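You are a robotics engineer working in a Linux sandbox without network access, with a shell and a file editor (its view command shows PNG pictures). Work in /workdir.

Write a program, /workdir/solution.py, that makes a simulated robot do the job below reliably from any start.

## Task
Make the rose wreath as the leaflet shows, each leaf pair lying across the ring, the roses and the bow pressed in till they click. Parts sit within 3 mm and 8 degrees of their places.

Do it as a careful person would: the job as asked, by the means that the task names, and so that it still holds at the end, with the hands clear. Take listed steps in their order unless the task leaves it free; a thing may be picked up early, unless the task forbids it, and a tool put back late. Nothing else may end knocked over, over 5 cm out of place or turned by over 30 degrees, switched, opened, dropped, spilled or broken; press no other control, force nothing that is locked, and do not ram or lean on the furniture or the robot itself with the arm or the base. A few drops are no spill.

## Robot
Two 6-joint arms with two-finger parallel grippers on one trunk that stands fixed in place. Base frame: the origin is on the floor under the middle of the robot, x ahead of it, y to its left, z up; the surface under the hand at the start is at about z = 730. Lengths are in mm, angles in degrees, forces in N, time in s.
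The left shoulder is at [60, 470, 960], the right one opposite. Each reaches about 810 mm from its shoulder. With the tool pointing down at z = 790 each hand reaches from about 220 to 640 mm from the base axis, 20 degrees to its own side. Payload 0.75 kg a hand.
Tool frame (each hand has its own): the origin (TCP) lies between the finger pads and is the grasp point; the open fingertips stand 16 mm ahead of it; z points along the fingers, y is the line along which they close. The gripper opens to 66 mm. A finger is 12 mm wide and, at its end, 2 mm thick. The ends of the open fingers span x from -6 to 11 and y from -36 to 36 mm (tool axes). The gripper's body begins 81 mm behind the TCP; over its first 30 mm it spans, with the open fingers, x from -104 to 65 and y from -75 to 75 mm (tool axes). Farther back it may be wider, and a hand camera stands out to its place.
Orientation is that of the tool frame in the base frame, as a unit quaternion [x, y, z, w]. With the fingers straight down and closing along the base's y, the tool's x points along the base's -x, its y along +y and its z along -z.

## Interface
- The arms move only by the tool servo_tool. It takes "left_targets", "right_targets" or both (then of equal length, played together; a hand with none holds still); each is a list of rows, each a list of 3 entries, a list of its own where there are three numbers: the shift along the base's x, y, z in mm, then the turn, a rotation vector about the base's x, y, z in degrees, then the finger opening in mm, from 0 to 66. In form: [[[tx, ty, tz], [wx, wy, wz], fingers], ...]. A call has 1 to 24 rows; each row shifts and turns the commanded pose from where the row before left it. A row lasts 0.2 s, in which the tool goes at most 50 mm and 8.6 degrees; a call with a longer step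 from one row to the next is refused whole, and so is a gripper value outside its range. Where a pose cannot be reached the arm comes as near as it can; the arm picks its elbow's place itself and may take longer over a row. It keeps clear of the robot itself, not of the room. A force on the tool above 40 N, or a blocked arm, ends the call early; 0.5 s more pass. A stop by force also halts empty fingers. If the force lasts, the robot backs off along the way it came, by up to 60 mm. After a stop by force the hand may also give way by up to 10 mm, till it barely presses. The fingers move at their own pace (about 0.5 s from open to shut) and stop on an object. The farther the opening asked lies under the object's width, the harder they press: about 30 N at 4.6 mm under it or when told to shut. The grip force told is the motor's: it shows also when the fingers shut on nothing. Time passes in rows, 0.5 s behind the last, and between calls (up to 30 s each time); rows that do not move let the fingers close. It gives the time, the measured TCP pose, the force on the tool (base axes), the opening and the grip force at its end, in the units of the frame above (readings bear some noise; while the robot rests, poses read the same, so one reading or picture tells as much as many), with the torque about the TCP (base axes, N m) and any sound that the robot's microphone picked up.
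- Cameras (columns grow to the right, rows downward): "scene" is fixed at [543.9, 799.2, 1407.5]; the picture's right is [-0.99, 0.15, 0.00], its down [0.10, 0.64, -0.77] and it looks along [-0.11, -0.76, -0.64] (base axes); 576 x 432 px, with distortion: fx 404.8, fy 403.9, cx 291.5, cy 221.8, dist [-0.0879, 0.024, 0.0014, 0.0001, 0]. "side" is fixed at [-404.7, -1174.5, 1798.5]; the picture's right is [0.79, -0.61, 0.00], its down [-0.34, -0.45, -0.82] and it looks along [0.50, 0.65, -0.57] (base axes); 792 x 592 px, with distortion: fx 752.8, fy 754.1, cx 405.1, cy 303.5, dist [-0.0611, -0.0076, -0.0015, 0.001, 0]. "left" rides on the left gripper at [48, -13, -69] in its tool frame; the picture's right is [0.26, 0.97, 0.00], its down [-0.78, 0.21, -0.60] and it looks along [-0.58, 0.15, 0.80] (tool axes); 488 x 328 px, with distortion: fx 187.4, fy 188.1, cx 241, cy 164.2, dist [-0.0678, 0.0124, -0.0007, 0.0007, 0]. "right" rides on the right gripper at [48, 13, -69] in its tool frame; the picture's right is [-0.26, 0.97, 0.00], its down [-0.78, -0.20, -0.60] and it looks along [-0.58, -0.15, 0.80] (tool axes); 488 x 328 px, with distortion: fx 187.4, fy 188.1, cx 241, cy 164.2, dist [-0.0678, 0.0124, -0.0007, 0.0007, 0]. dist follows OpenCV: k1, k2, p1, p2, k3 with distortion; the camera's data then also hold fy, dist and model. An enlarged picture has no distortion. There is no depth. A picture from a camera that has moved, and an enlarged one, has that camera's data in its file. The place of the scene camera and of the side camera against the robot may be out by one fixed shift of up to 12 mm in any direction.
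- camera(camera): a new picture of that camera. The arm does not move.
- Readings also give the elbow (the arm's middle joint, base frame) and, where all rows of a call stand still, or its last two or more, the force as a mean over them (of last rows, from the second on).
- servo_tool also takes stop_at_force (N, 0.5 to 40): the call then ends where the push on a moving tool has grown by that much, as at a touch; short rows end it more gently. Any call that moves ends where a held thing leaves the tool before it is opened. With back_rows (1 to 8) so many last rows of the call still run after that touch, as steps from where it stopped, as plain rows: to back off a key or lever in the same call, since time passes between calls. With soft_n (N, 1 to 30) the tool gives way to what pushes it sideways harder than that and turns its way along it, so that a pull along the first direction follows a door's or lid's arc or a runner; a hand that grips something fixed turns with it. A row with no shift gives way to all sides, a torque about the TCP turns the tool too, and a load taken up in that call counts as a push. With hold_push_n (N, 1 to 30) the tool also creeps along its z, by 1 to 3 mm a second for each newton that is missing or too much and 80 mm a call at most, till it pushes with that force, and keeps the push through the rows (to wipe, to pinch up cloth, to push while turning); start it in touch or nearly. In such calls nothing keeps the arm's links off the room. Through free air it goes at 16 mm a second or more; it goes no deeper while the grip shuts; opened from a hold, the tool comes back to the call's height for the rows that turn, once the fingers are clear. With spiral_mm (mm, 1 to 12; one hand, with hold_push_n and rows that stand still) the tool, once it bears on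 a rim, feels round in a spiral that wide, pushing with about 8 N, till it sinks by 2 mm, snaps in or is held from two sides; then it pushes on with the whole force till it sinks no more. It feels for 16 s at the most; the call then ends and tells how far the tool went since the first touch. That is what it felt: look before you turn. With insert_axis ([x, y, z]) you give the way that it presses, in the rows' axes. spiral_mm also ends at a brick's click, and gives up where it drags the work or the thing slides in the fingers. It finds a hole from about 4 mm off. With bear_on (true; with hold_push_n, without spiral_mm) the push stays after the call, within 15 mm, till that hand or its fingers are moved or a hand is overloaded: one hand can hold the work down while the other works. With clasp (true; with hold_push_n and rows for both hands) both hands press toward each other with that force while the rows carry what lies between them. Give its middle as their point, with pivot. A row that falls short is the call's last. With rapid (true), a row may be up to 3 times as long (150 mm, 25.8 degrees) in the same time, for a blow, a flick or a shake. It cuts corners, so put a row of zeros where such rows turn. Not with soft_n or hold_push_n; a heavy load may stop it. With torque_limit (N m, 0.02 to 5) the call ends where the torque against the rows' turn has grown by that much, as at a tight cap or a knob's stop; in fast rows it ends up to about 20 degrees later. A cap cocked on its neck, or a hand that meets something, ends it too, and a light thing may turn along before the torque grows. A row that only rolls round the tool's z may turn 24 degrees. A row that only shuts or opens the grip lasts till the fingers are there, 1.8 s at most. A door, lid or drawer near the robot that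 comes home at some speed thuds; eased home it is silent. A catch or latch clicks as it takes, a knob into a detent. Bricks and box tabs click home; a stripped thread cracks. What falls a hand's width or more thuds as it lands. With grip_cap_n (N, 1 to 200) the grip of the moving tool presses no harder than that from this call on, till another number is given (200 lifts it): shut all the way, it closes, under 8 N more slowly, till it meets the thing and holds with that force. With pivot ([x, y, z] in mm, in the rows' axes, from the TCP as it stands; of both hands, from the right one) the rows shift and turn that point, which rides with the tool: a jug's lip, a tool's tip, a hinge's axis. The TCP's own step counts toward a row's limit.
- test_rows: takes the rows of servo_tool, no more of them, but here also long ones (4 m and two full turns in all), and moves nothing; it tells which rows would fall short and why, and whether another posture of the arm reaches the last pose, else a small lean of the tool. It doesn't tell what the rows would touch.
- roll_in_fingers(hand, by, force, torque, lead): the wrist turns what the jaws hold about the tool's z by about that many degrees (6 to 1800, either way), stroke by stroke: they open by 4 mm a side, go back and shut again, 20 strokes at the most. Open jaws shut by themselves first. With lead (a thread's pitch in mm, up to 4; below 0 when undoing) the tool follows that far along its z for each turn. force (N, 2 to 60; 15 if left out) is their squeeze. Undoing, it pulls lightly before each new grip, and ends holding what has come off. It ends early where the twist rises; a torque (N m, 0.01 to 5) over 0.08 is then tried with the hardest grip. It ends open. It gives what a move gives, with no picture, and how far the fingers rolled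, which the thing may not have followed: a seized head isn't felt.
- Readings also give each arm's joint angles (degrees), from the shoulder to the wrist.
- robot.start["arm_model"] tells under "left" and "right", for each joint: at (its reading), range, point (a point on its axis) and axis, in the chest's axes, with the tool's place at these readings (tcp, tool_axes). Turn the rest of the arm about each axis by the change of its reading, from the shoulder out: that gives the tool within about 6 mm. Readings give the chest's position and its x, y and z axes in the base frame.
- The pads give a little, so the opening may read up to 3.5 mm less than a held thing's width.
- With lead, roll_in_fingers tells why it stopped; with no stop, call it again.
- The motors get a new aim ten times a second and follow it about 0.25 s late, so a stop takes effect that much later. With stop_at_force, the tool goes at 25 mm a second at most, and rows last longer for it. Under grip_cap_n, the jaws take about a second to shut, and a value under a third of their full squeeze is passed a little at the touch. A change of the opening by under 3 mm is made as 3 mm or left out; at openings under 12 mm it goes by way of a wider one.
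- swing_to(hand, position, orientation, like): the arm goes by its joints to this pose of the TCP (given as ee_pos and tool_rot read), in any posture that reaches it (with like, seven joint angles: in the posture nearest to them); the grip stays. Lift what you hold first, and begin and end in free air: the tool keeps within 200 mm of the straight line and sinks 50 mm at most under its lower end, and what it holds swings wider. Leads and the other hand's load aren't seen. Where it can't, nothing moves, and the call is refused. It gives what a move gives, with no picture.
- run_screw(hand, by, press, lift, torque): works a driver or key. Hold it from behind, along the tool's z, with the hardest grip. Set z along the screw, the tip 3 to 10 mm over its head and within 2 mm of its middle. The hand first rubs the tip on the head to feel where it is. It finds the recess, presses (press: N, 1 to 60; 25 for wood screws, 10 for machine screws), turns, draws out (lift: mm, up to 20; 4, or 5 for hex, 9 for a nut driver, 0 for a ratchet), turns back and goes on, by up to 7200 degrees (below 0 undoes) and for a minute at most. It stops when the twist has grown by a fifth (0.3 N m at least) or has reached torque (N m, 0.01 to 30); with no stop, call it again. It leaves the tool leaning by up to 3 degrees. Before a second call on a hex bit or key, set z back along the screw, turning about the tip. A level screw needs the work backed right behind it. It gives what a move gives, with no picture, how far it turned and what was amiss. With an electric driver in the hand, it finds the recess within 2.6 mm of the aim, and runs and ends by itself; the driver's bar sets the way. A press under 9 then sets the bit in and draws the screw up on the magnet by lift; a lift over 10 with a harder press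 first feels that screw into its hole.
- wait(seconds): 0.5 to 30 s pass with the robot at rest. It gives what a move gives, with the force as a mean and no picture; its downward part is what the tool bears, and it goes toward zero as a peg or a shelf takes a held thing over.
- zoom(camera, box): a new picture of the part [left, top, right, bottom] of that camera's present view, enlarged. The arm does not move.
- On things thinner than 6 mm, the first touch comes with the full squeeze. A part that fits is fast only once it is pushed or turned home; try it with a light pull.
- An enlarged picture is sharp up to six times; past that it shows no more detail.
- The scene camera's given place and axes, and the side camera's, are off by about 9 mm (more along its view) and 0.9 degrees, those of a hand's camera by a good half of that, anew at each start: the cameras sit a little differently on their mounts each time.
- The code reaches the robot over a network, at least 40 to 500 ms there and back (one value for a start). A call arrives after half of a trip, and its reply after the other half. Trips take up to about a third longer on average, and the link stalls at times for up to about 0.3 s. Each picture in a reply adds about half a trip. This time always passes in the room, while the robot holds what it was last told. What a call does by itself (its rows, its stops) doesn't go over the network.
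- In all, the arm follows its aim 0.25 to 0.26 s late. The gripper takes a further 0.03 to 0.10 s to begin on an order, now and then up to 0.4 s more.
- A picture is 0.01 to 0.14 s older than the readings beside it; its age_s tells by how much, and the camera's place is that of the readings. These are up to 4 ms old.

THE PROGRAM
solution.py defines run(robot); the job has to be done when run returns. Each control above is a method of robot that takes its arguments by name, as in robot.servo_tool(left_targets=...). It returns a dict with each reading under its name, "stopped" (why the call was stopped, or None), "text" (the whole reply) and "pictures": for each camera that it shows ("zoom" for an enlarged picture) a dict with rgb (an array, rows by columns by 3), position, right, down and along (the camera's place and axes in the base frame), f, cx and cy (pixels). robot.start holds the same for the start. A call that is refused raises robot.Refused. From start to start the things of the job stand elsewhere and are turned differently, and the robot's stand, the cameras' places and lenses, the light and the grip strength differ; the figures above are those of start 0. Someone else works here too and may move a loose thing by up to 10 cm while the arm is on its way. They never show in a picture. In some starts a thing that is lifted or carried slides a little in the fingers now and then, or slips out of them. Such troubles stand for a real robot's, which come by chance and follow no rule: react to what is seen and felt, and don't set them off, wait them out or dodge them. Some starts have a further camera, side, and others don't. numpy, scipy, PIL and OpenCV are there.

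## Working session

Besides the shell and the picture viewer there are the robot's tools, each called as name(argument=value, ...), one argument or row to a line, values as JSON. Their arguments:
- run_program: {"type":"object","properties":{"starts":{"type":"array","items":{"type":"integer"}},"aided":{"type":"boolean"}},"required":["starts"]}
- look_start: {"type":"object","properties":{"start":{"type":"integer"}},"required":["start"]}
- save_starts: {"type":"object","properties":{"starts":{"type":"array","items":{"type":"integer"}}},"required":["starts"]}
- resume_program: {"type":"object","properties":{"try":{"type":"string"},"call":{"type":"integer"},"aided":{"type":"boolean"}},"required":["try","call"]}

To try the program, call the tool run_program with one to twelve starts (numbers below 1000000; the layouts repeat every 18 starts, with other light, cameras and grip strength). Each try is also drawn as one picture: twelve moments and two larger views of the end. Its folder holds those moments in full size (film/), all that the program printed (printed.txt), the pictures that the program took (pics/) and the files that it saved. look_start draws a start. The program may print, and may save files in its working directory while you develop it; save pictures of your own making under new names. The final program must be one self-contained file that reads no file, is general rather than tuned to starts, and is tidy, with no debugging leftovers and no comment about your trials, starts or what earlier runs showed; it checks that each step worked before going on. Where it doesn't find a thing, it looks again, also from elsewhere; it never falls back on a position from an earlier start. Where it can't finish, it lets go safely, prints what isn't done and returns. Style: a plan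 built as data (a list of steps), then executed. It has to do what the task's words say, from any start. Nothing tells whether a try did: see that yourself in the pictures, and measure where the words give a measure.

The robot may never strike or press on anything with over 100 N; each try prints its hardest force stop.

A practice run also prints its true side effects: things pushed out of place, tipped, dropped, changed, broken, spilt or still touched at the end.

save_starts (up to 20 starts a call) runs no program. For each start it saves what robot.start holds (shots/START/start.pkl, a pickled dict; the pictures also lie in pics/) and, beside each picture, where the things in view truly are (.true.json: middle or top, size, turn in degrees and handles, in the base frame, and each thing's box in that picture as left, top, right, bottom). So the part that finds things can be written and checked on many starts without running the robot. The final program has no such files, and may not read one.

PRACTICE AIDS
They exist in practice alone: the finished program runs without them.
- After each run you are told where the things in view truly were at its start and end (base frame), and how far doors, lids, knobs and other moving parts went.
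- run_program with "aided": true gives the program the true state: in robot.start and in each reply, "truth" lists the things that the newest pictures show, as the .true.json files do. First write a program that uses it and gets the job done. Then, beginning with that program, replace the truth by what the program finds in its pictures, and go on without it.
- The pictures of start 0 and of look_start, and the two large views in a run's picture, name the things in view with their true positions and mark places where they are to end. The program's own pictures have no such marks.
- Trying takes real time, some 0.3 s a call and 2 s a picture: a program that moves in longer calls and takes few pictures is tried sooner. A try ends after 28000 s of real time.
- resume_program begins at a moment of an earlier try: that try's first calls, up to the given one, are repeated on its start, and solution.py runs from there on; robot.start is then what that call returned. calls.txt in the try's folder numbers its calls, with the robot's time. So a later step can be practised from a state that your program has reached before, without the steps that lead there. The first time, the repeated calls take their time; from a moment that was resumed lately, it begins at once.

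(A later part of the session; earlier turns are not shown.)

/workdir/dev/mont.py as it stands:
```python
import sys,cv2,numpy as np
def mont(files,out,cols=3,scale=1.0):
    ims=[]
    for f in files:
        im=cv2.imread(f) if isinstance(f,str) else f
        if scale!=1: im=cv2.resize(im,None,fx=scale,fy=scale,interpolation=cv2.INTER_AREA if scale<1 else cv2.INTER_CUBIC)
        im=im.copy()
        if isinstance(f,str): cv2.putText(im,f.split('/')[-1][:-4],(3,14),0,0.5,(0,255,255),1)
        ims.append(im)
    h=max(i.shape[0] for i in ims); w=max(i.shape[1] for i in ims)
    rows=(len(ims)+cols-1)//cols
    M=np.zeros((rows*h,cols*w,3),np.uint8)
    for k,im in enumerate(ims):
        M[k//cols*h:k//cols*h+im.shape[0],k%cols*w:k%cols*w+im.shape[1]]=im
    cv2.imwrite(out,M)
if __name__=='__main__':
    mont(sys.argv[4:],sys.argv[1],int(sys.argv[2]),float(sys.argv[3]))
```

```bash
cd /workdir; cat src/90_job.py dev/trace.py dev/spy.py dev/lib.py
```

```text
# ---------------------------------------------------------------- the job

DIRECT_LIMIT, ANY_LIMIT = 4.5, 16.0
TURN_TOLERANCE, HEIGHT_TOLERANCE = 3.5, 2.2
ATTEMPTS = 7


class Workshop:
    """What is known of the table, and the steps of the job."""

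    def __init__(self, robot):
        self.arms = [Arm(robot, "right"), Arm(robot, "left")]
        self.ring, self.hold = None, None
        self.sightings, self.misses, self.surveys = [], [], 0
        self.seated = {}

    def other(self, arm):
        return self.arms[1 - self.arms.index(arm)]

    def nearer(self, point):
        return min(self.arms, key=lambda arm: np.linalg.norm(arm.shoulder - point))

    def seated_parts(self):
        return [(kind, self.ring @ pose) for kind, pose in self.seated.values()]

    def things(self):
        return ([sighting.footprint for sighting in self.sightings]
                + [pose.place(kind.mesh.vertices) for kind, pose in self.seated_parts()])

    def relief(self):
        return bench_relief(self.ring, self.things())

    # -------- getting ready

    def clear_hands(self):
        for arm in self.arms[::-1]:
            park(arm)

    def find_ring(self):
        self.ring = locate_ring(self.arms)

    def calibrate_arm(self, index):
        calibrate(self.arms[index], self.ring)

    # -------- finding a part

    def survey(self):
        views = []
        self.clear_hands()
        for arm in self.arms:
            arm.grip = WIDE_OPEN
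            views += survey_views(arm, self.ring, (0, -120, 60, -240)[self.surveys % 4])
            park(arm)
        self.surveys += 1
        self.sightings = spot_parts(views, self.ring, self.seated_parts())

    def forget(self, kind, pose):
        """Takes a part that has been measured out of the sightings."""
        shape = cKDTree(pose.place(kind.mesh.vertices)[:, :2])
        for sighting in self.sightings:
            if sighting.kind is kind:
                sighting.footprint = sighting.footprint[shape.query(sighting.footprint[:, :2])[0] > 13]
        self.sightings = [sighting for sighting in self.sightings if sighting.share > 0.12]

    def measure_at(self, kind, point):
        arm = self.nearer(point)
        park(self.other(arm))
        pose = measure(arm, self.relief(), kind, point)
        if pose is None:
            self.misses.append(point)
            raise Setback(f"there is no {kind.name} where one was expected")
        self.forget(kind, pose)
        return pose

    def find_part(self, kind):
        """The pose of a loose part of this kind."""
        def doubt(sighting):
            missed = sum(np.linalg.norm(point - sighting.point) < 25 for point in self.misses)
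            odd = max(abs(np.log(sighting.share)) - (1.7 if kind is LEAF else 0.9), 0)
            return 2 * missed + 2 * odd + np.linalg.norm(sighting.point - self.ring.p) / 300

        if not any(sighting.kind is kind and doubt(sighting) < 2.5 for sighting in self.sightings):
            self.survey()
        sighting = min((sighting for sighting in self.sightings if sighting.kind is kind), key=doubt, default=None)
        if sighting is None:
            raise Setback(f"no loose {kind.name} is to be seen")
        return self.measure_at(kind, sighting.point)

    # -------- moving a part

    def choose_route(self, kind, pose, holes):
        """Straight to the farthest hole that can be had, else to a spot where it is handier for either arm."""
        relief, shoulder = self.relief(), self.nearer(pose.p).shoulder
        spot = free_spot(self.arms, relief, self.ring)
        holes = sorted(holes, key=lambda hole: -np.linalg.norm(hole_mouth(self.ring, hole) - shoulder))
        choices = [(seats(self.ring, kind, hole), DIRECT_LIMIT) for hole in holes]
        choices += [(standing_places(spot), 2 * DIRECT_LIMIT), (lying_places(spot, kind, pose), ANY_LIMIT)]
        picks = ways_to_pick(self.arms, relief, kind, pose)
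        for places, limit in choices:
            route = best_route(picks, relief, kind, places, limit)
            if route:
                return route
        self.misses.append(pose.place(kind.middle))
        raise Setback(f"neither hand can take the {kind.name} as it lies")

    def pick(self, route, kind, pose):
        park(self.other(route.arm))
        self.hold = grip(route, kind, pose)
        route.arm.move(route.arm.pose().shifted(22 * UP), pace=5)
        route.arm.move(route.arm.pose().shifted(35 * UP), pace=12)
        self.hold.sight(guesses=[route.closed.inverse()])

    def carry(self, pose):
        """Brings the held part over the pose, clear of all that stands there."""
        hold = self.hold
        lowest = pose.place(hold.kind.mesh.vertices)[:, 2].min()
        hold.arm.travel(hold.tool_for(pose.shifted((PARTS_TOP + 8 - lowest) * UP)), pace=25)
        hold.sight()

    def post_observer(self, pose):
        """Puts the other hand where its camera sees the stem's tip of the held part at this pose."""
        observer, vertices = self.other(self.hold.arm), self.hold.kind.mesh.vertices
        part = pose.place(vertices[vertices[:, 2] > STEM_LENGTH])
        observer.grip = WIDE_OPEN
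        observer.travel(lookout(observer, self.relief(), self.hold.tool_for(pose), part, pose.p + 2 * UP, self.things()))
        return observer

    def let_go(self):
        hold, self.hold = self.hold, None
        hold.release()

    def put_down(self, pose):
        self.carry(pose)
        if pose.tilt < 1:
            plumb(self.hold, self.post_observer(pose), pose)
        else:
            self.hold.bring(pose, 8, pace=6)
        self.hold.bring(pose, -1.5, pace=2, touching=True)
        self.let_go()

    def set_part(self, kind, holes, count):
        """Seats loose parts of this kind till so many of the holes are filled."""
        while sum(hole in self.seated for hole in holes) < count:
            free = [hole for hole in holes if hole not in self.seated]
            pose = self.find_part(kind)
            for _ in range(6):
                hole = next((hole for hole in free if self.stands_in(pose, hole)), None)
                if hole is not None:
                    self.take_over(kind, hole, pose)
                    break
                route = self.choose_route(kind, pose, free)
                self.pick(route, kind, pose)
                if route.place.hole is not None:
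                    self.seat(route)
                    break
                self.put_down(route.place.pose)
                pose = self.measure_at(kind, route.place.pose.place(kind.middle))
            else:
                raise Setback(f"the {kind.name} does not come to lie so that it can be set")

    def seat(self, route):
        hold, arm, kind, hole = self.hold, route.arm, self.hold.kind, route.place.hole
        _, place = best_place(arm, self.relief(), kind, hold.held.inverse(), seats(self.ring, kind, hole))
        if place is None:
            raise Setback(f"the {kind.name} sits too far askew in the fingers")
        heard, mouth = arm.clicks, place.pose.shifted(STEM_LENGTH * UP)
        self.carry(mouth)
        mouth = feed_stem(hold, self.post_observer(mouth), mouth)
        askew = wrap(heading(mouth.R[:, 0]) - heading(hold.pose.R[:, 0]))
        hold.twist(askew if len(kind.turns) <= 2 and abs(askew) > 1.5 else 0, hold.pose.p[2] - (RING_TOP - 10.5))
        pose = Pose(mouth.p - hold.offset - STEM_LENGTH * UP, about_z(heading(hold.pose.R[:, 0])))
        self.let_go()
        self.finish(arm, kind, hole, pose, arm.clicks > heard)

    # -------- a part that is in its hole

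    def stands_in(self, pose, hole):
        off = pose.p - hole_mouth(self.ring, hole)
        return pose.tilt < 15 and np.linalg.norm(off[:2]) < 6 and off[2] < -4

    def turn_error(self, kind, hole, pose):
        """Degrees by which a part in its hole has to be turned."""
        errors = [wrap(heading(seat.pose.R[:, 0]) - heading(pose.R[:, 0])) for seat in seats(self.ring, kind, hole)]
        return min(errors, key=abs) if len(kind.turns) <= 2 else 0.0

    def route_in_place(self, kind, hole, pose):
        """The easiest grasp on a part that is to stay in its hole."""
        self.seated.pop(hole, None)
        relief = self.relief()
        turned = Place(Pose(pose.p, about_z(self.turn_error(kind, hole, pose)) @ pose.R), hole)
        route = best_route(ways_to_pick(self.arms, relief, kind, pose), relief, kind, [turned], ANY_LIMIT)
        if route is None:
            raise Setback(f"neither hand gets at the {kind.name} in hole {hole}")
        park(self.other(route.arm))
        return route

    def take_over(self, kind, hole, pose, clicked=False):
        """Goes to a part that stands in its hole, and finishes it."""
        route = self.route_in_place(kind, hole, pose)
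        route.arm.grip = kind.opening
        route.arm.travel((pose @ route.grasp).backed(32))
        self.finish(route.arm, kind, hole, pose, clicked)

    def finish(self, arm, kind, hole, pose, clicked):
        """With the hand just above it: turns the part true, presses it home, and checks how it sits."""
        pressed = 0
        for _ in range(7):
            pose, found = refine_pose(kind, pose, [arm.look_at(pose.place(kind.middle), 115)], (3, 3, 2), 2, 6)
            if found < 0.4 or not self.stands_in(pose, hole):
                raise Setback(f"the {kind.name} is not in hole {hole}")
            error, proud = self.turn_error(kind, hole, pose), pose.p[2] - (RING_TOP - STEM_LENGTH)
            if abs(error) > TURN_TOLERANCE:
                route = self.route_in_place(kind, hole, pose)
                arm, hold = route.arm, grip(route, kind, pose)
                hold.sight()
                hold.twist(self.turn_error(kind, hole, hold.pose))
                pose = hold.pose
                hold.release()
            elif pressed < 2 and (not clicked if kind.clicks else proud > HEIGHT_TOLERANCE):
                clicked, pressed = press(arm, kind, pose), pressed + 1
            else:
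                if kind.clicks and not clicked:
                    print(f"no click was heard from the {kind.name} in hole {hole}, though it goes no deeper")
                seat = seats(self.ring, kind, hole)[0].pose
                self.seated[hole] = kind, self.ring.inverse() @ Pose(seat.p, about_z(heading(pose.R[:, 0])))
                return
        raise Setback(f"the {kind.name} in hole {hole} does not come to sit true")

    def look_over(self):
        """The pose of each seated part as it is now; None where it is gone."""
        poses = {}
        for arm in self.arms:
            side = {hole: part for hole, part in zip(self.seated, self.seated_parts())
                    if self.ring.local(part[1].p)[1] * arm.sign > -arm.sign}
            park(self.other(arm))
            arm.grip = WIDE_OPEN
            arm.travel(vantage(arm, self.relief(), self.ring.place([0, 45 * arm.sign, 0]), 300, 0, 0))
            for hole, (kind, pose) in side.items():
                view = arm.look_at(pose.place(kind.middle), 115)
                fits = [refine_pose(kind, pose @ Pose(R=about_z(spin)), [view], (3, 3, 1), 2, 8) for spin in (0, 18, -18)]
                pose, found = max(fits, key=lambda fit: fit[1])
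                poses[hole] = pose if found > 0.35 and self.stands_in(pose, hole) else None
        return poses

    def check_wreath(self, groups):
        """Looks at all that is set so far, and mends what has been turned or lost."""
        for _ in range(3):
            sound = True
            for hole, pose in self.look_over().items():
                kind, expected = self.seated[hole]
                if pose is None:
                    point, arm = (self.ring @ expected).place(kind.middle), self.nearer((self.ring @ expected).p)
                    park(self.other(arm))
                    pose = measure(arm, self.relief(), kind, point)
                if pose is None or not self.stands_in(pose, hole):
                    del self.seated[hole]
                    sound = False
                elif abs(self.turn_error(kind, hole, pose)) > TURN_TOLERANCE + 1.5:
                    self.take_over(kind, hole, pose, clicked=True)
                    sound = False
            for kind, holes in groups:
                sound &= all(hole in self.seated for hole in holes)
                self.set_part(kind, holes, len(holes))
            if sound:
                return
        raise Setback("the wreath does not stay as it is set")

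    # -------- after a setback

    def free_hands(self):
        """Lays down what a hand still holds, and takes both hands clear."""
        hold = self.hold
        if hold is not None and hold.arm.opening > 0.25 * hold.kind.width:
            park(self.other(hold.arm))
            relief = self.relief()
            places = lying_places(free_spot(self.arms, relief, self.ring), hold.kind, hold.pose)
            _, place = best_place(hold.arm, relief, hold.kind, hold.held.inverse(), places)
            if place is not None:
                hold.arm.travel(hold.tool_for(place.pose.shifted(45 * UP)), pace=25)
                hold.arm.move(hold.tool_for(place.pose.shifted(2 * UP)), pace=5, touching=True)
            self.let_go()
        self.hold = None
        self.clear_hands()

    def recover(self):
        self.free_hands()
        if self.surveys:
            self.ring = track_ring(self.nearer(self.ring.p), self.ring)
            self.survey()


# The leaflet's steps after the first, with the holes counted from the ring's hanging loop.
LEAFLET = ((LEAF, (0, 2, 4, 6, 8, 10, 12)), (PINK_ROSE, (1, 5, 9, 13)), (RED_ROSE, (3, 11)), (BOW, (7,)))


def build_plan():
    """The job as a list of steps: a name, a method of the workshop and its arguments."""
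    plan = [("clear the view", Workshop.clear_hands, ()),
            ("find the ring", Workshop.find_ring, ()),
            ("calibrate the right arm", Workshop.calibrate_arm, (0,)),
            ("calibrate the left arm", Workshop.calibrate_arm, (1,))]
    for stage, (kind, holes) in enumerate(LEAFLET, 1):
        plan += [(f"set {kind.name} {count} of {len(holes)}", Workshop.set_part, (kind, holes, count))
                 for count in range(1, len(holes) + 1)]
        if kind in (LEAF, BOW):
            plan.append((f"check the wreath after the {kind.name}", Workshop.check_wreath, (LEAFLET[:stage],)))
    return plan + [("take the hands clear", Workshop.clear_hands, ())]


def attempt(robot, action, *arguments):
    """Runs the action; tells whether it went through."""
    try:
        action(*arguments)
    except (Setback, robot.Refused) as trouble:
        print(f"  setback: {trouble}")
        return False
    return True


def run(robot):
    shop, plan = Workshop(robot), build_plan()
    for number, (name, action, arguments) in enumerate(plan):
        print(name)
        for _ in range(ATTEMPTS):
            if attempt(robot, action, shop, *arguments):
                break
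            attempt(robot, shop.recover)
        else:
            attempt(robot, shop.free_hands)
            print("not done: " + "; ".join(step[0] for step in plan[number:]))
            return
    print("the wreath is made")
def wrapf(owner,name,after=None,before=None):
    f=getattr(owner,name) if not isinstance(owner,dict) else owner[name]
    def g(*a,**k):
        if before: before(*a,**k)
        r=f(*a,**k)
        if after: after(r,*a,**k)
        return r
    if isinstance(owner,dict): owner[name]=g
    else: setattr(owner,name,g)
GL=globals(); PICS=True
def P(*a): print('  #%d'%G.robot.n,*a)
def save(tag,ims):
    if PICS: cv2.imwrite('o%03d_%s.jpg'%(G.robot.n,tag),np.hstack(ims),[cv2.IMWRITE_JPEG_QUALITY,90])
wrapf(Workshop,'find_ring',lambda r,s:(set_off(s.ring),P('ring',s.ring.p,'off',G.off)))
wrapf(Workshop,'survey',lambda r,s:P('survey',[(t.kind.name[:4],t.point[:2].round().tolist(),round(t.share,2)) for t in s.sightings]))
def _rec(r,kind,point,views):
    P('recognise %.2f'%r[1],pstr(kind,r[0]) if r[0] else point)
    if r[1]<0.7: save('rec',[overlay(v,v.camera.local(r[0].place(kind.mesh.vertices)),kind.mesh,kind.colours+(STEM,)) if r[0] else v.rgb[...,::-1] for v in views])
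wrapf(GL,'recognise',_rec)
def gstr(g):
    return 'spin %.0f pitch %.0f h %.1f'%(heading(g.R[:,1])-90,np.degrees(np.arcsin(-g.R[2,0])),g.place(PINCH)[2])
wrapf(Workshop,'choose_route',lambda r,s,kind,pose,holes:P('route %.2f'%r.cost,r.arm.side,'hole',r.place.hole,gstr(r.closed),'roll %.0f'%np.linalg.norm(turn_of(r.grasp.R@r.closed.R.T)),'picklean %.0f'%(180-(pose@r.grasp).tilt),'margins %.0f %.0f'%(r.arm.margin(pose@r.grasp),r.arm.margin(r.place.pose@r.closed)),r.place.pose.p))
def _ref(r,kind,pose,views,*a,**k):
    if len(views)==1:
        P('refine %.2f d'%r[1],r[0].place(kind.middle)-pose.place(kind.middle),pstr(kind,r[0])); v=views[0]
        save('ref',[overlay(v,v.camera.local(r[0].place(kind.mesh.vertices)),kind.mesh,kind.colours+(STEM,))])
wrapf(GL,'refine_pose',_ref)
def _fit(r,s,own,side,guess,slack): G.fits=getattr(G,'fits',[])+[r[0]]; G.views=(own,side)
wrapf(Hold,'fit',_fit)
_sight=Hold.sight
def sight(s,side=None,guesses=()):
    G.fits=[]; old=s.held
    try: _sight(s,side,guesses)
    finally:
        own,side=G.views; pts=s.shape(s.held,s.squash); L=s.kind.colours+(STEM,); goal=getattr(G,'goal',None)
        P('sight f',' '.join('%.2f'%f for f in G.fits),'g',s.arm.opening,'sq %.2f'%s.squash,'dheld',s.held.p-old.p,turn_of(s.held.R@old.R.T),'off',s.offset,*(['rel',s.pose.p-goal.p,'rot',turn_of(s.pose.R@goal.R.T),'F',s.arm.force,tstr(s.pose.p+16*UP)[10:]] if side is not None else [pstr(s.kind,s.pose)]))
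        ims=[overlay(own,s.arm.mount.local(pts),s.kind.mesh,L)]
        if side is not None:
            im=overlay(side,side.camera.local(s.arm.pose().place(pts)+s.offset),s.kind.mesh,L)
            for q in side.project(goal.p+6.3*circle(16)): cv2.circle(im,tuple(np.round(q*16).astype(int)),12,(255,0,255),-1,cv2.LINE_AA,4)
            ims.append(im)
        save('sight',ims)
Hold.sight=sight
def _br(s,goal,height,**k): G.goal=goal
wrapf(Hold,'bring',lambda r,s,goal,height,**k:P('bring',height,'rel',s.pose.p-goal.p),_br)
def _eye(r,view,hole,search):
    if search in (5,12) and hasattr(G,'goal') and np.linalg.norm(hole-G.goal.p)<1e-6:
        if r is None: P('no eyelet'); save('noeye',[view.rgb[...,::-1]])
        else: G.goal=Pose(view.on_level(r,RING_TOP),G.goal.R); P('eyelet moved',G.goal.p-hole)
wrapf(GL,'find_eyelet',_eye)
def _s0(*a,**k): G.n0=G.robot.n
wrapf(GL,'settle',lambda r,arm,tool,tol,**k:P('settle',tol,'calls',G.robot.n-G.n0,arm.pose().place(FINGERTIP)-tool.place(FINGERTIP)),_s0)
wrapf(GL,'lookout',lambda r,ob,relief,tool,part,point,things:P('lookout',(r@ob.mount).p-point,'margin %.0f'%ob.margin(r)))
wrapf(GL,'press',lambda r,arm,kind,pose:P('PRESS',r))
def _mv(r,s,pose,pace=40,floor=None,touching=False):
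    if r: P('move stopped',s.side,r[:100])
    if touching and s.grip==8: P('  press z %.1f aim %.1f'%(s.pose().p[2],pose.p[2]),'drift',(s.pose().p-pose.p)[:2],'F',s.force)
wrapf(Arm,'move',_mv)
wrapf(Hold,'twist',lambda r,s,d,sink=0:P('twist %.1f sink %.1f'%(d,sink),s.pose.p,'F',s.arm.force))
wrapf(Workshop,'put_down',lambda r,s,pose:P('PUTDOWN',pose.p,'tilt %.0f'%pose.tilt))
run=spied(run)
import pickle, os, time, contextlib, traceback
np.set_printoptions(suppress=True,linewidth=220,precision=1)
TK={'leaf pair':LEAF,'pink rose':PINK_ROSE,'red rose':RED_ROSE,'ribbon bow':BOW}
class G: off=np.zeros(3); robot=None; moves=[]; keep=[]
class Spy:
    def __init__(s,robot): s.r=robot; s.start=robot.start; s.n=0; s.truth=robot.start.get('truth') or []; s.last=None; s.Refused=robot.Refused; G.robot=s; s.t=0
    def __getattr__(s,k):
        def f(**kw):
            r=getattr(s.r,k)(**kw); s.n+=1; s.t=r.get('time_s',s.t)
            if r.get('truth'): s.truth=r['truth']
            if k=='servo_tool':
                s.last=r
                extra=[l for l in r['text'].split('\n') if not l.startswith(('left','right','chest','time_s','truth','stopped in'))]
                if extra or r['stopped']: print('   #',s.n,'stopped:',(r['stopped'] or '')[:110],'|',' / '.join(extra)[:300])
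            return r
        return f
def set_off(ring):
    t=[t for t in (G.robot.start.get('truth') or []) if t['name']=='wreath project board']
    if t: G.off=ring.p-[t[0]['centre'][0]+5,t[0]['centre'][1],752]
def tstr(p):
    ts=[t for t in G.robot.truth if t['name'] in TK]
    if not ts: return ''
    t=min(ts,key=lambda t:np.linalg.norm(np.array(t['centre'])+G.off-p))
    return 'TRUE %s %s yaw %s tilt %s'%(t['name'][:4],np.array(t['centre'])+G.off,t['yaw'],t['tilt'])
def pstr(kind,pose):
    V=kind.mesh.vertices; c=pose.place((V.min(0)+V.max(0))/2)
    return 'tip %s c %s yaw %.1f tilt %.1f '%(pose.p,c,heading(pose.R[:,0]),pose.tilt)+tstr(c)
def overlay(v,pts,mesh,labels):
    im=np.ascontiguousarray(v.rgb[...,::-1]).copy()
    for lab,at,n,f in outline(v,pts,mesh,labels):
        gap,drop=find_edges(v,lab,at,n,3)
        for a,g,d in zip(at,gap,drop): cv2.circle(im,tuple(np.round(a*16).astype(int)),14,(255,255,0) if d>.3 and abs(g)<1.5 else (0,0,255),-1,cv2.LINE_AA,4)
    return im
def dump(v): return dict(gain=v.arm.colour_gain,side=v.arm.side,rgb=v.rgb,f=v.f,centre=v.centre,cam=(v.camera.p,v.camera.R),hidden=v.hidden,opening=v.opening)
_move=Arm.move
def move(self,pose,pace=40.0,floor=None,touching=False):
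    before=(self.command.copy(),self.joints.copy()); n=G.robot.n
    r=_move(self,pose,pace,floor,touching)
    G.moves.append(dict(side=self.side,before=before,goal=self.solve(pose),command=self.command.copy(),joints=self.joints.copy(),way=self.way.copy(),touching=touching,stopped=r,n=G.robot.n,pace=pace,force=self.force))
    return r
Arm.move=move
def spied(body):
    def run(robot):
        t0=time.time()
        with open('log.txt','w',buffering=1) as f, contextlib.redirect_stdout(f):
            try: body(Spy(robot))
            except BaseException: traceback.print_exc(file=f)
            print('END calls',G.robot.n,'robot time',G.robot.t,'real %.0f cpu %.0f'%(time.time()-t0,time.process_time()))
        pickle.dump(G.moves,open('moves.pkl','wb'))
        if G.keep: pickle.dump(G.keep,open('keep.pkl','wb'))
    return run
import glob,sys,pickle
sys.path.insert(0,'/workdir/dev')
from mont import mont
for f in sorted(glob.glob('/workdir/src/*.py')): exec(compile(open(f).read(),f,'exec'))
np.set_printoptions(suppress=True,linewidth=200,precision=2)
class FakeArm:
    pass
def mkview(d):
    v=View.__new__(View); v.arm=FakeArm(); v.arm.colour_gain=d['gain']; v.arm.side=d['side']; v.rgb=d['rgb']; v.f=d['f']; v.centre=d['centre']; v.camera=Pose(*d['cam']); v.scores={}; v.finger_mask=d['hidden']; v.opening=d.get('opening',66)
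    return v
def overlay(v,pts,mesh,labels,crop=None):
    im=np.ascontiguousarray(v.rgb[...,::-1]).copy()
    for lab,at,n,f in outline(v,pts,mesh,labels):
        gap,drop=find_edges(v,lab,at,n,3)
        for a,g,d in zip(at,gap,drop): cv2.circle(im,tuple(np.round(a*16).astype(int)),14,(255,255,0) if d>.3 and abs(g)<1.5 else (0,0,255),-1,cv2.LINE_AA,4)
    return im
class FakeRobot:
    def __init__(s,start): s.start=start
def views006():
    st,log=pickle.load(open('/workdir/runs/006_start0/log.pkl','rb')); o=pickle.load(open('/workdir/runs/010_start0/out.pkl','rb'))
    arms={}
    for h in ('left','right'):
        a=arms[h]=Arm(FakeRobot(st),h); a.errors,p,R,a.colour_gain=o['cal'][h]; a.mount=Pose(p,R)
    out=[]
    for i,(name,k,r,last,dt) in enumerate(log):
        if name!='zoom': continue
        a=arms[k['camera']]; pic=r['pictures']['zoom']; a.read(last)
        R=Rotation.from_matrix(np.array([pic[k] for k in ("right","down","along")]).T).as_matrix()
        a.joints=a.backward(Pose(pic['position'],R)@MOUNTS[a.side].inverse()); v=View(a,pic); v.i=i; out.append(v)
    return out,np.array(o['ring'][0])-[469,0,752]
```

View /workdir/start0/pics/000_side.png

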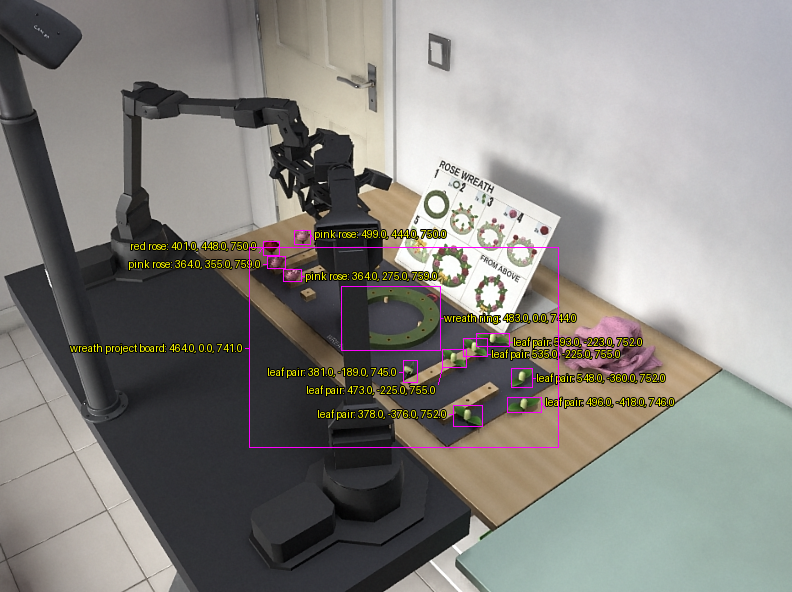

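```bash
cd /workdir; ls runs | tail -30; ls runs/026_start15 | head -30; cat dev/x10.py; cat dev/stiff.py; grep -E '^[a-z]|setback|route|PRESS|press z|PUTDOWN|heard|stopped|END|Error' runs/026_start15/log.txt | cut -c1-200 | tail -120
```

```text
013_start0
014_start0
015_start0
016_start0
016_start5
017_start0
018_start0
019_start0
020_start0
021_start0
022_start0
023_start15
023_start7
023_start8
024_start0
025_start11
025_start3
026_start0
026_start15
026_start3
026_start4
027_start0
027_start15
027_start3
027_start4
028_start0
028_start11
028_start13
028_start3
028_start9
calls.txt
film
film.png
log.txt
moves.pkl
o081_ref.jpg
o087_sight.jpg
o090_sight.jpg
o094_sight.jpg
o097_sight.jpg
o101_ref.jpg
o1020_ref.jpg
o1030_sight.jpg
o1033_sight.jpg
o1038_sight.jpg
o1041_sight.jpg
o1057_ref.jpg
o1063_sight.jpg
o1066_sight.jpg
o1070_sight.jpg
o1073_sight.jpg
o1076_sight.jpg
o1079_sight.jpg
o1082_sight.jpg
o1085_sight.jpg
o1088_sight.jpg
o1091_sight.jpg
o1094_sight.jpg
o1098_ref.jpg
o1104_ref.jpg
def body(robot):
    shop=Workshop(robot); shop.clear_hands(); shop.find_ring(); set_off(shop.ring); shop.calibrate_arm(0); shop.calibrate_arm(1)
    seed=int(abs(robot.start['left_ee_pos'][0])*10); rng=np.random.default_rng(seed)
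    kind=XKIND(robot)
    name=[k for k,v in TK.items() if v is kind][0]
    def truth(p): return min([t for t in robot.truth if t['name']==name],key=lambda t:np.linalg.norm(np.array(t['centre'])+G.off-p))
    shop.survey(); pose=shop.find_part(kind); spot=free_spot(shop.arms,shop.relief(),shop.ring)
    for n in range(16):
        try:
            relief=shop.relief(); F=rng.choice(FORCES); dh=rng.choice(DHS); y=0
            picks=ways_to_pick(shop.arms,relief,kind,pose)
            if pose.tilt<5 and n:
                picks=sorted([(0.3*c+2*rng.random(),a,g,cl) for c,a,g,cl in picks if c<3.5],key=lambda p:p[0]); y=rng.choice(YS)
            route=best_route(picks,relief,kind,standing_places(spot),12) or best_route(picks,relief,kind,lying_places(spot,kind,pose),30)
            if route is None: print('TRIAL no route',pose.tilt); return
            if pose.tilt>5: dh=0
            route.grasp=Pose(dh*UP)@route.grasp@Pose([0,y,0]); route.closed=Pose(dh*UP)@route.closed
            globals()['GRIP_FORCE']=float(F)
            park(shop.other(route.arm))
            hold=shop.hold=grip(route,kind,pose); rim=hold.held.place(route.closed.place(PINCH)[2]*UP); h0=hold.held
            route.arm.move(route.arm.pose().shifted(22*UP),pace=5); route.arm.move(route.arm.pose().shifted(35*UP),pace=12)
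            g=route.closed
            msg='%s F %4.1f dh %d from %3d spin %4.0f pitch %3.0f h %.1f rim %s g %.1f'%(name[:4],F,dh,pose.tilt,wrap(heading(g.R[:,1])-90,180),np.degrees(np.arcsin(-g.R[2,0])),g.place(PINCH)[2],rim,route.arm.opening)
            try:
                hold.sight(guesses=[route.closed.inverse()]); h1=hold.held
                msg+=' roll %s t %d'%(turn_of(h1.R@h0.R.T),truth(hold.pose.p+20*UP)['tilt'])
                shop.put_down(route.place.pose)
                msg+=' creep %s'%turn_of(hold.held.R@h1.R.T)
                pose=shop.measure_at(kind,route.place.pose.place(kind.middle)); msg+=' aimed %d stood %d'%(route.place.pose.tilt,pose.tilt)
            finally: print('TRIAL',msg)
        except Setback as e:
            print('TRIAL setback',e); shop.free_hands()
            t=truth(spot); pose=shop.measure_at(kind,np.array(t['centre'])+G.off+5*UP)
FORCES=(5,7.5,10); DHS=(0,-3); YS=(2.5,-2.5)
XKIND=lambda robot: PINK_ROSE
run=spied(body)
exec(open('/workdir/dev/lib.py').read())
st=pickle.load(open('/workdir/shots/0/start.pkl','rb'))
arms={h:Arm(FakeRobot(st),h) for h in ('left','right')}
def jac(a,q):
    P0=a.forward(q)
    return np.stack([np.r_[(a.forward(q+1e-3*e).p-P0.p)/np.radians(1e-3)/1000,turn_of(a.forward(q+1e-3*e).R@P0.R.T)/1e-3] for e in np.eye(6)],1)
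for s in sys.argv[1:]:
    M=pickle.load(open(f'/workdir/runs/{s}/moves.pkl','rb'))
    for side in ('left','right'):
        X=[];Y=[]
        ms=[m for m in M if m['side']==side]
        for m0,m in zip(ms,ms[1:]):
            if np.abs(m['joints']-m0['joints']).max()<4 and not m['stopped'] and not m0['stopped']:
                w=lambda m:jac(arms[side],m['joints']).T@-np.r_[m['force'],m.get('torque',np.zeros(3))]
                X.append((m['command']-m['joints'])-(m0['command']-m0['joints'])); Y.append(w(m)-w(m0))
        if not X: continue
        X=np.array(X);Y=np.array(Y)
        out=[]
        for j in range(6):
            k=(X[:,j]@Y[:,j])/(X[:,j]@X[:,j]); r=np.corrcoef(X[:,j],Y[:,j])[0,1]
            out.append('%.3f(%.2f,%.1f)'%(k,r,X[:,j].std()))
        print(s,side,len(X),'Nm/deg',' '.join(out))
  #76 route 1.91 right hole 2 spin 0 pitch 24 h 24.5 roll 0 picklean 23 margins 34 7 [543.4 -24.3 739. ]
set leaf pair 2 of 7
  #109 route 1.00 right hole 0 spin 15 pitch -22 h 24.5 roll 0 picklean 22 margins 27 12 [ 581.1 -102.5  739. ]
set leaf pair 3 of 7
  #157 route 0.87 right hole 4 spin -195 pitch -22 h 24.5 roll 0 picklean 22 margins 23 14 [458.8  -5.  739. ]
set leaf pair 4 of 7
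  #192 route 0.08 right hole 12 spin -180 pitch 2 h 24.5 roll 0 picklean 2 margins 18 13 [ 543.4 -180.7  739. ]
set leaf pair 5 of 7
  #245 route 0.01 right hole 6 spin -180 pitch 2 h 24.5 roll 0 picklean 2 margins 27 20 [391.  -59.1 739. ]
set leaf pair 6 of 7
  #281 route 0.01 right hole 10 spin -180 pitch 2 h 24.5 roll 0 picklean 2 margins 20 29 [ 458.8 -200.   739. ]
set leaf pair 7 of 7
  #315 route 0.01 right hole 8 spin 0 pitch 2 h 24.5 roll 0 picklean 2 margins 24 31 [ 391.  -145.9  739. ]
check the wreath after the leaf pair
set pink rose 1 of 4
  #361 route 0.47 left hole 5 spin -144 pitch 17 h 27.0 roll 0 picklean 17 margins 19 15 [418.7 -24.3 739. ]
  #397   press z 794.6 aim 785.5 drift [ 0.9 -1.3] F [-6.   8.3  9.9]
   # 398 stopped:  | heard: snap
  #398   press z 794.3 aim 779.5 drift [ 1.5 -2.5] F [-3.6  5.3 16.3]
  #399   press z 800.3 aim 800.5 drift [-0.2  0. ] F [-0.5  1.5 -2.3]
  #400 PRESS True
set pink rose 2 of 4
  #408 route 0.00 left hole None spin -144 pitch 2 h 27.0 roll 0 picklean 1 margins 34 18 [346.1   7.5 736. ]
  #434 PUTDOWN [346.1   7.5 736. ] tilt 0
  #440 route 0.40 right hole 13 spin -144 pitch -14 h 27.0 roll 0 picklean 14 margins 20 13 [ 571.2 -145.9  739. ]
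  #469   press z 794.8 aim 785.2 drift [3.6 1. ] F [-0.3  0.3  8.1]
  #470   press z 794.1 aim 779.2 drift [4.8 3.2] F [-5.2 -3.3 12.1]
  #471   press z 793.7 aim 773.2 drift [5.6 4.8] F [-3.3 -2.9 15.7]
  #472   press z 793.0 aim 767.2 drift [7.7 7. ] F [-2.3  0.  17.3]
  #473   press z 800.8 aim 800.2 drift [1.4 1.1] F [ 0.8  1.7 -2.4]
  #474 PRESS False
  #477   press z 794.8 aim 785.2 drift [3.3 0.3] F [-7.7 -4.6  8.6]
  #478   press z 794.0 aim 779.2 drift [4.4 1.6] F [-3.9 -4.4 14.7]
  #479   press z 793.8 aim 773.2 drift [6.5 4.7] F [-9.  -6.  17.3]
  #480   press z 793.0 aim 767.2 drift [7.6 7. ] F [-5.  -3.6 18.4]
  #481   press z 800.3 aim 800.2 drift [0.3 0.2] F [ 0.9  0.6 -2.1]
  #482 PRESS False
no click was heard from the pink rose in hole 13, though it goes no deeper
set pink rose 3 of 4
  #490 route 0.01 left hole None spin -108 pitch 2 h 27.0 roll 0 picklean 2 margins 15 18 [346.1   7.5 736. ]
  #521 PUTDOWN [346.1   7.5 736. ] tilt 0
  #527 route 0.05 right hole 9 spin -72 pitch -6 h 27.0 roll 0 picklean 5 margins 17 33 [ 418.7 -180.7  739. ]
  #561   press z 794.7 aim 785.0 drift [2.5 1.6] F [-1.8 -0.2 12.8]
   # 562 stopped:  | heard: snap
  #562   press z 793.7 aim 779.0 drift [2.5 2.1] F [-6.1 -5.4 21.9]
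  #563   press z 799.7 aim 800.0 drift [-0.  -0.6] F [-1.   0.2 -1.9]
  #564 PRESS True
set pink rose 4 of 4
  #572 route 0.00 left hole None spin -180 pitch 2 h 27.0 roll 0 picklean 1 margins 29 17 [346.1   7.5 736. ]
  #598 PUTDOWN [346.1   7.5 736. ] tilt 0
  setback: neither hand can take the pink rose as it lies
  setback: neither hand can take the pink rose as it lies
  setback: there is no pink rose where one was expected
  #724 route 4.96 right hole None spin 0 pitch -90 h 27.0 roll 0 picklean 36 margins 12 10 [350.4 -15.4 738.9]
  #747 PUTDOWN [350.4 -15.4 738.9] tilt 56
  #755 route 1.77 left hole None spin -180 pitch 35 h 27.0 roll 0 picklean 23 margins 18 27 [346.1   7.5 736. ]
  #784 PUTDOWN [346.1   7.5 736. ] tilt 0
  #790 route 1.91 right hole 1 spin 72 pitch 24 h 27.0 roll 0 picklean 23 margins 26 8 [571.2 -59.1 739. ]
  #826   press z 796.3 aim 785.6 drift [3.3 1.6] F [-0.9  0.4  8.8]
  #827   press z 795.1 aim 779.6 drift [5.2 2.6] F [ 0.6  0.  12.4]
  #828   press z 795.5 aim 773.6 drift [7.9 3.2] F [ 1.   1.9 14.2]
  #829   press z 794.9 aim 767.6 drift [10.   4.3] F [-1.2 -2.4 17.6]
  #830   press z 799.0 aim 800.6 drift [0.4 0.1] F [ 5.8  5.  -2.6]
  #831 PRESS False
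  #834   press z 796.2 aim 785.9 drift [2.1 0.9] F [-9.1 -6.6  8.6]
  #835   press z 795.7 aim 779.9 drift [4.4 1.9] F [ 1.7  1.7 12.7]
  #836   press z 796.0 aim 773.9 drift [8.1 2.7] F [-0.8 -1.3 11.4]
  #837   press z 795.1 aim 767.9 drift [9.9 3.4] F [-0.7 -0.4 12.8]
  #838   press z 804.4 aim 800.9 drift [ 1.  -0.5] F [-1.7 -1.  -2.4]
  #839 PRESS False
no click was heard from the pink rose in hole 1, though it goes no deeper
set red rose 1 of 2
  #846 route 1.15 left hole 3 spin 36 pitch -22 h 27.0 roll 0 picklean 22 margins 30 10 [503.3  -5.  739. ]
  #882   press z 793.7 aim 783.9 drift [ 3.6 -1.6] F [-1.3  0.2  7.1]
  #883   press z 793.2 aim 777.9 drift [ 4.7 -2.7] F [-2.6  4.  11.1]
  #884   press z 792.8 aim 771.9 drift [ 6.7 -3.9] F [-1.3  3.1 14.4]
  #885   press z 787.3 aim 765.9 drift [10.1 -6.2] F [1.8 0.8 7.7]
  #886   press z 798.9 aim 798.9 drift [-0.2 -0.5] F [ 4.7 -5.5 -2.9]
  #887 PRESS False
  setback: the red rose is not in hole 3
  #923 route 1.79 right hole 3 spin -216 pitch -22 h 27.0 roll 0 picklean 22 margins 8 10 [503.3  -5.  739. ]
  setback: the red rose is not in hole 3
  setback: neither hand can take the red rose as it lies
  #1016 route 0.04 left hole None spin -108 pitch 2 h 27.0 roll 0 picklean 3 margins 14 18 [346.1   7.5 736. ]
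  #1045 PUTDOWN [346.1   7.5 736. ] tilt 0
  #1051 route 0.03 right hole 11 spin 72 pitch 2 h 27.0 roll 0 picklean 3 margins 15 23 [ 503.3 -200.   739. ]
  #1100   press z 795.9 aim 784.7 drift [3.2 1. ] F [-6.7 -3.3 11.4]
   # 1101 stopped:  | heard: snap
  #1101   press z 795.1 aim 778.7 drift [3.9 1.5] F [-2.5 -2.8 19.6]
  #1102   press z 802.5 aim 799.7 drift [2.3 1.3] F [ 5.2  3.  -2.9]
  #1103 PRESS True
set red rose 2 of 2
  #1120   press z 793.9 aim 783.9 drift [2.8 2.7] F [-0.8  1.   8.2]
  #1121   press z 793.2 aim 777.9 drift [4.1 3.3] F [-1.3 -0.9 12.1]
  #1122   press z 793.0 aim 771.9 drift [7.  5.3] F [-4.4 -6.2 13.1]
  #1123   press z 792.6 aim 765.9 drift [8.4 6.5] F [ 1.  -1.  17.1]
  #1124   press z 799.5 aim 798.9 drift [0.3 0.5] F [ 5.   6.6 -3.1]
  #1125 PRESS False
  #1128   press z 794.0 aim 784.0 drift [1.3 2.7] F [-5.2 -5.9  7.2]
  #1129   press z 794.2 aim 778.0 drift [5.1 4. ] F [-3.9 -5.4  9.3]
  #1130   press z 793.6 aim 772.0 drift [6.4 7.1] F [-2.  -4.4 10.2]
  #1131   press z 792.7 aim 766.0 drift [7.7 7.4] F [ 0.7  1.2 16.8]
  #1132   press z 801.8 aim 799.0 drift [1.7 1.6] F [ 3.8  3.7 -2.3]
  #1133 PRESS False
no click was heard from the red rose in hole 3, though it goes no deeper
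set bow 1 of 1
  #1142 route 1.46 left hole None spin 0 pitch -22 h 33.0 roll 0 picklean 20 margins 20 19 [346.1  17.5 736. ]
  #1170 PUTDOWN [346.1  17.5 736. ] tilt 0
  #1177 route 1.84 left hole 7 spin -180 pitch -29 h 33.0 roll 0 picklean 12 margins 22 11 [ 381.1 -102.5  739. ]
  #1235   press z 789.6 aim 779.1 drift [ 0.3 -3.3] F [-0.9  3.2  8.5]
  #1236   press z 789.2 aim 773.1 drift [ 1.5 -5. ] F [-2.7  3.1 12.1]
  #1237   press z 788.9 aim 767.1 drift [ 3.3 -7.8] F [-4.1  5.  13.1]
   # 1238 stopped:  | heard: snap
  #1238   press z 787.8 aim 761.1 drift [ 4.3 -8.9] F [-3.7  5.1 17.5]
  #1239   press z 793.8 aim 794.1 drift [0.6 0.1] F [ 4.5 -7.5 -3.2]
  #1240 PRESS True
check the wreath after the bow
take the hands clear
the wreath is made
END calls 1261 robot time 2058.1 real 1180 cpu 67
```

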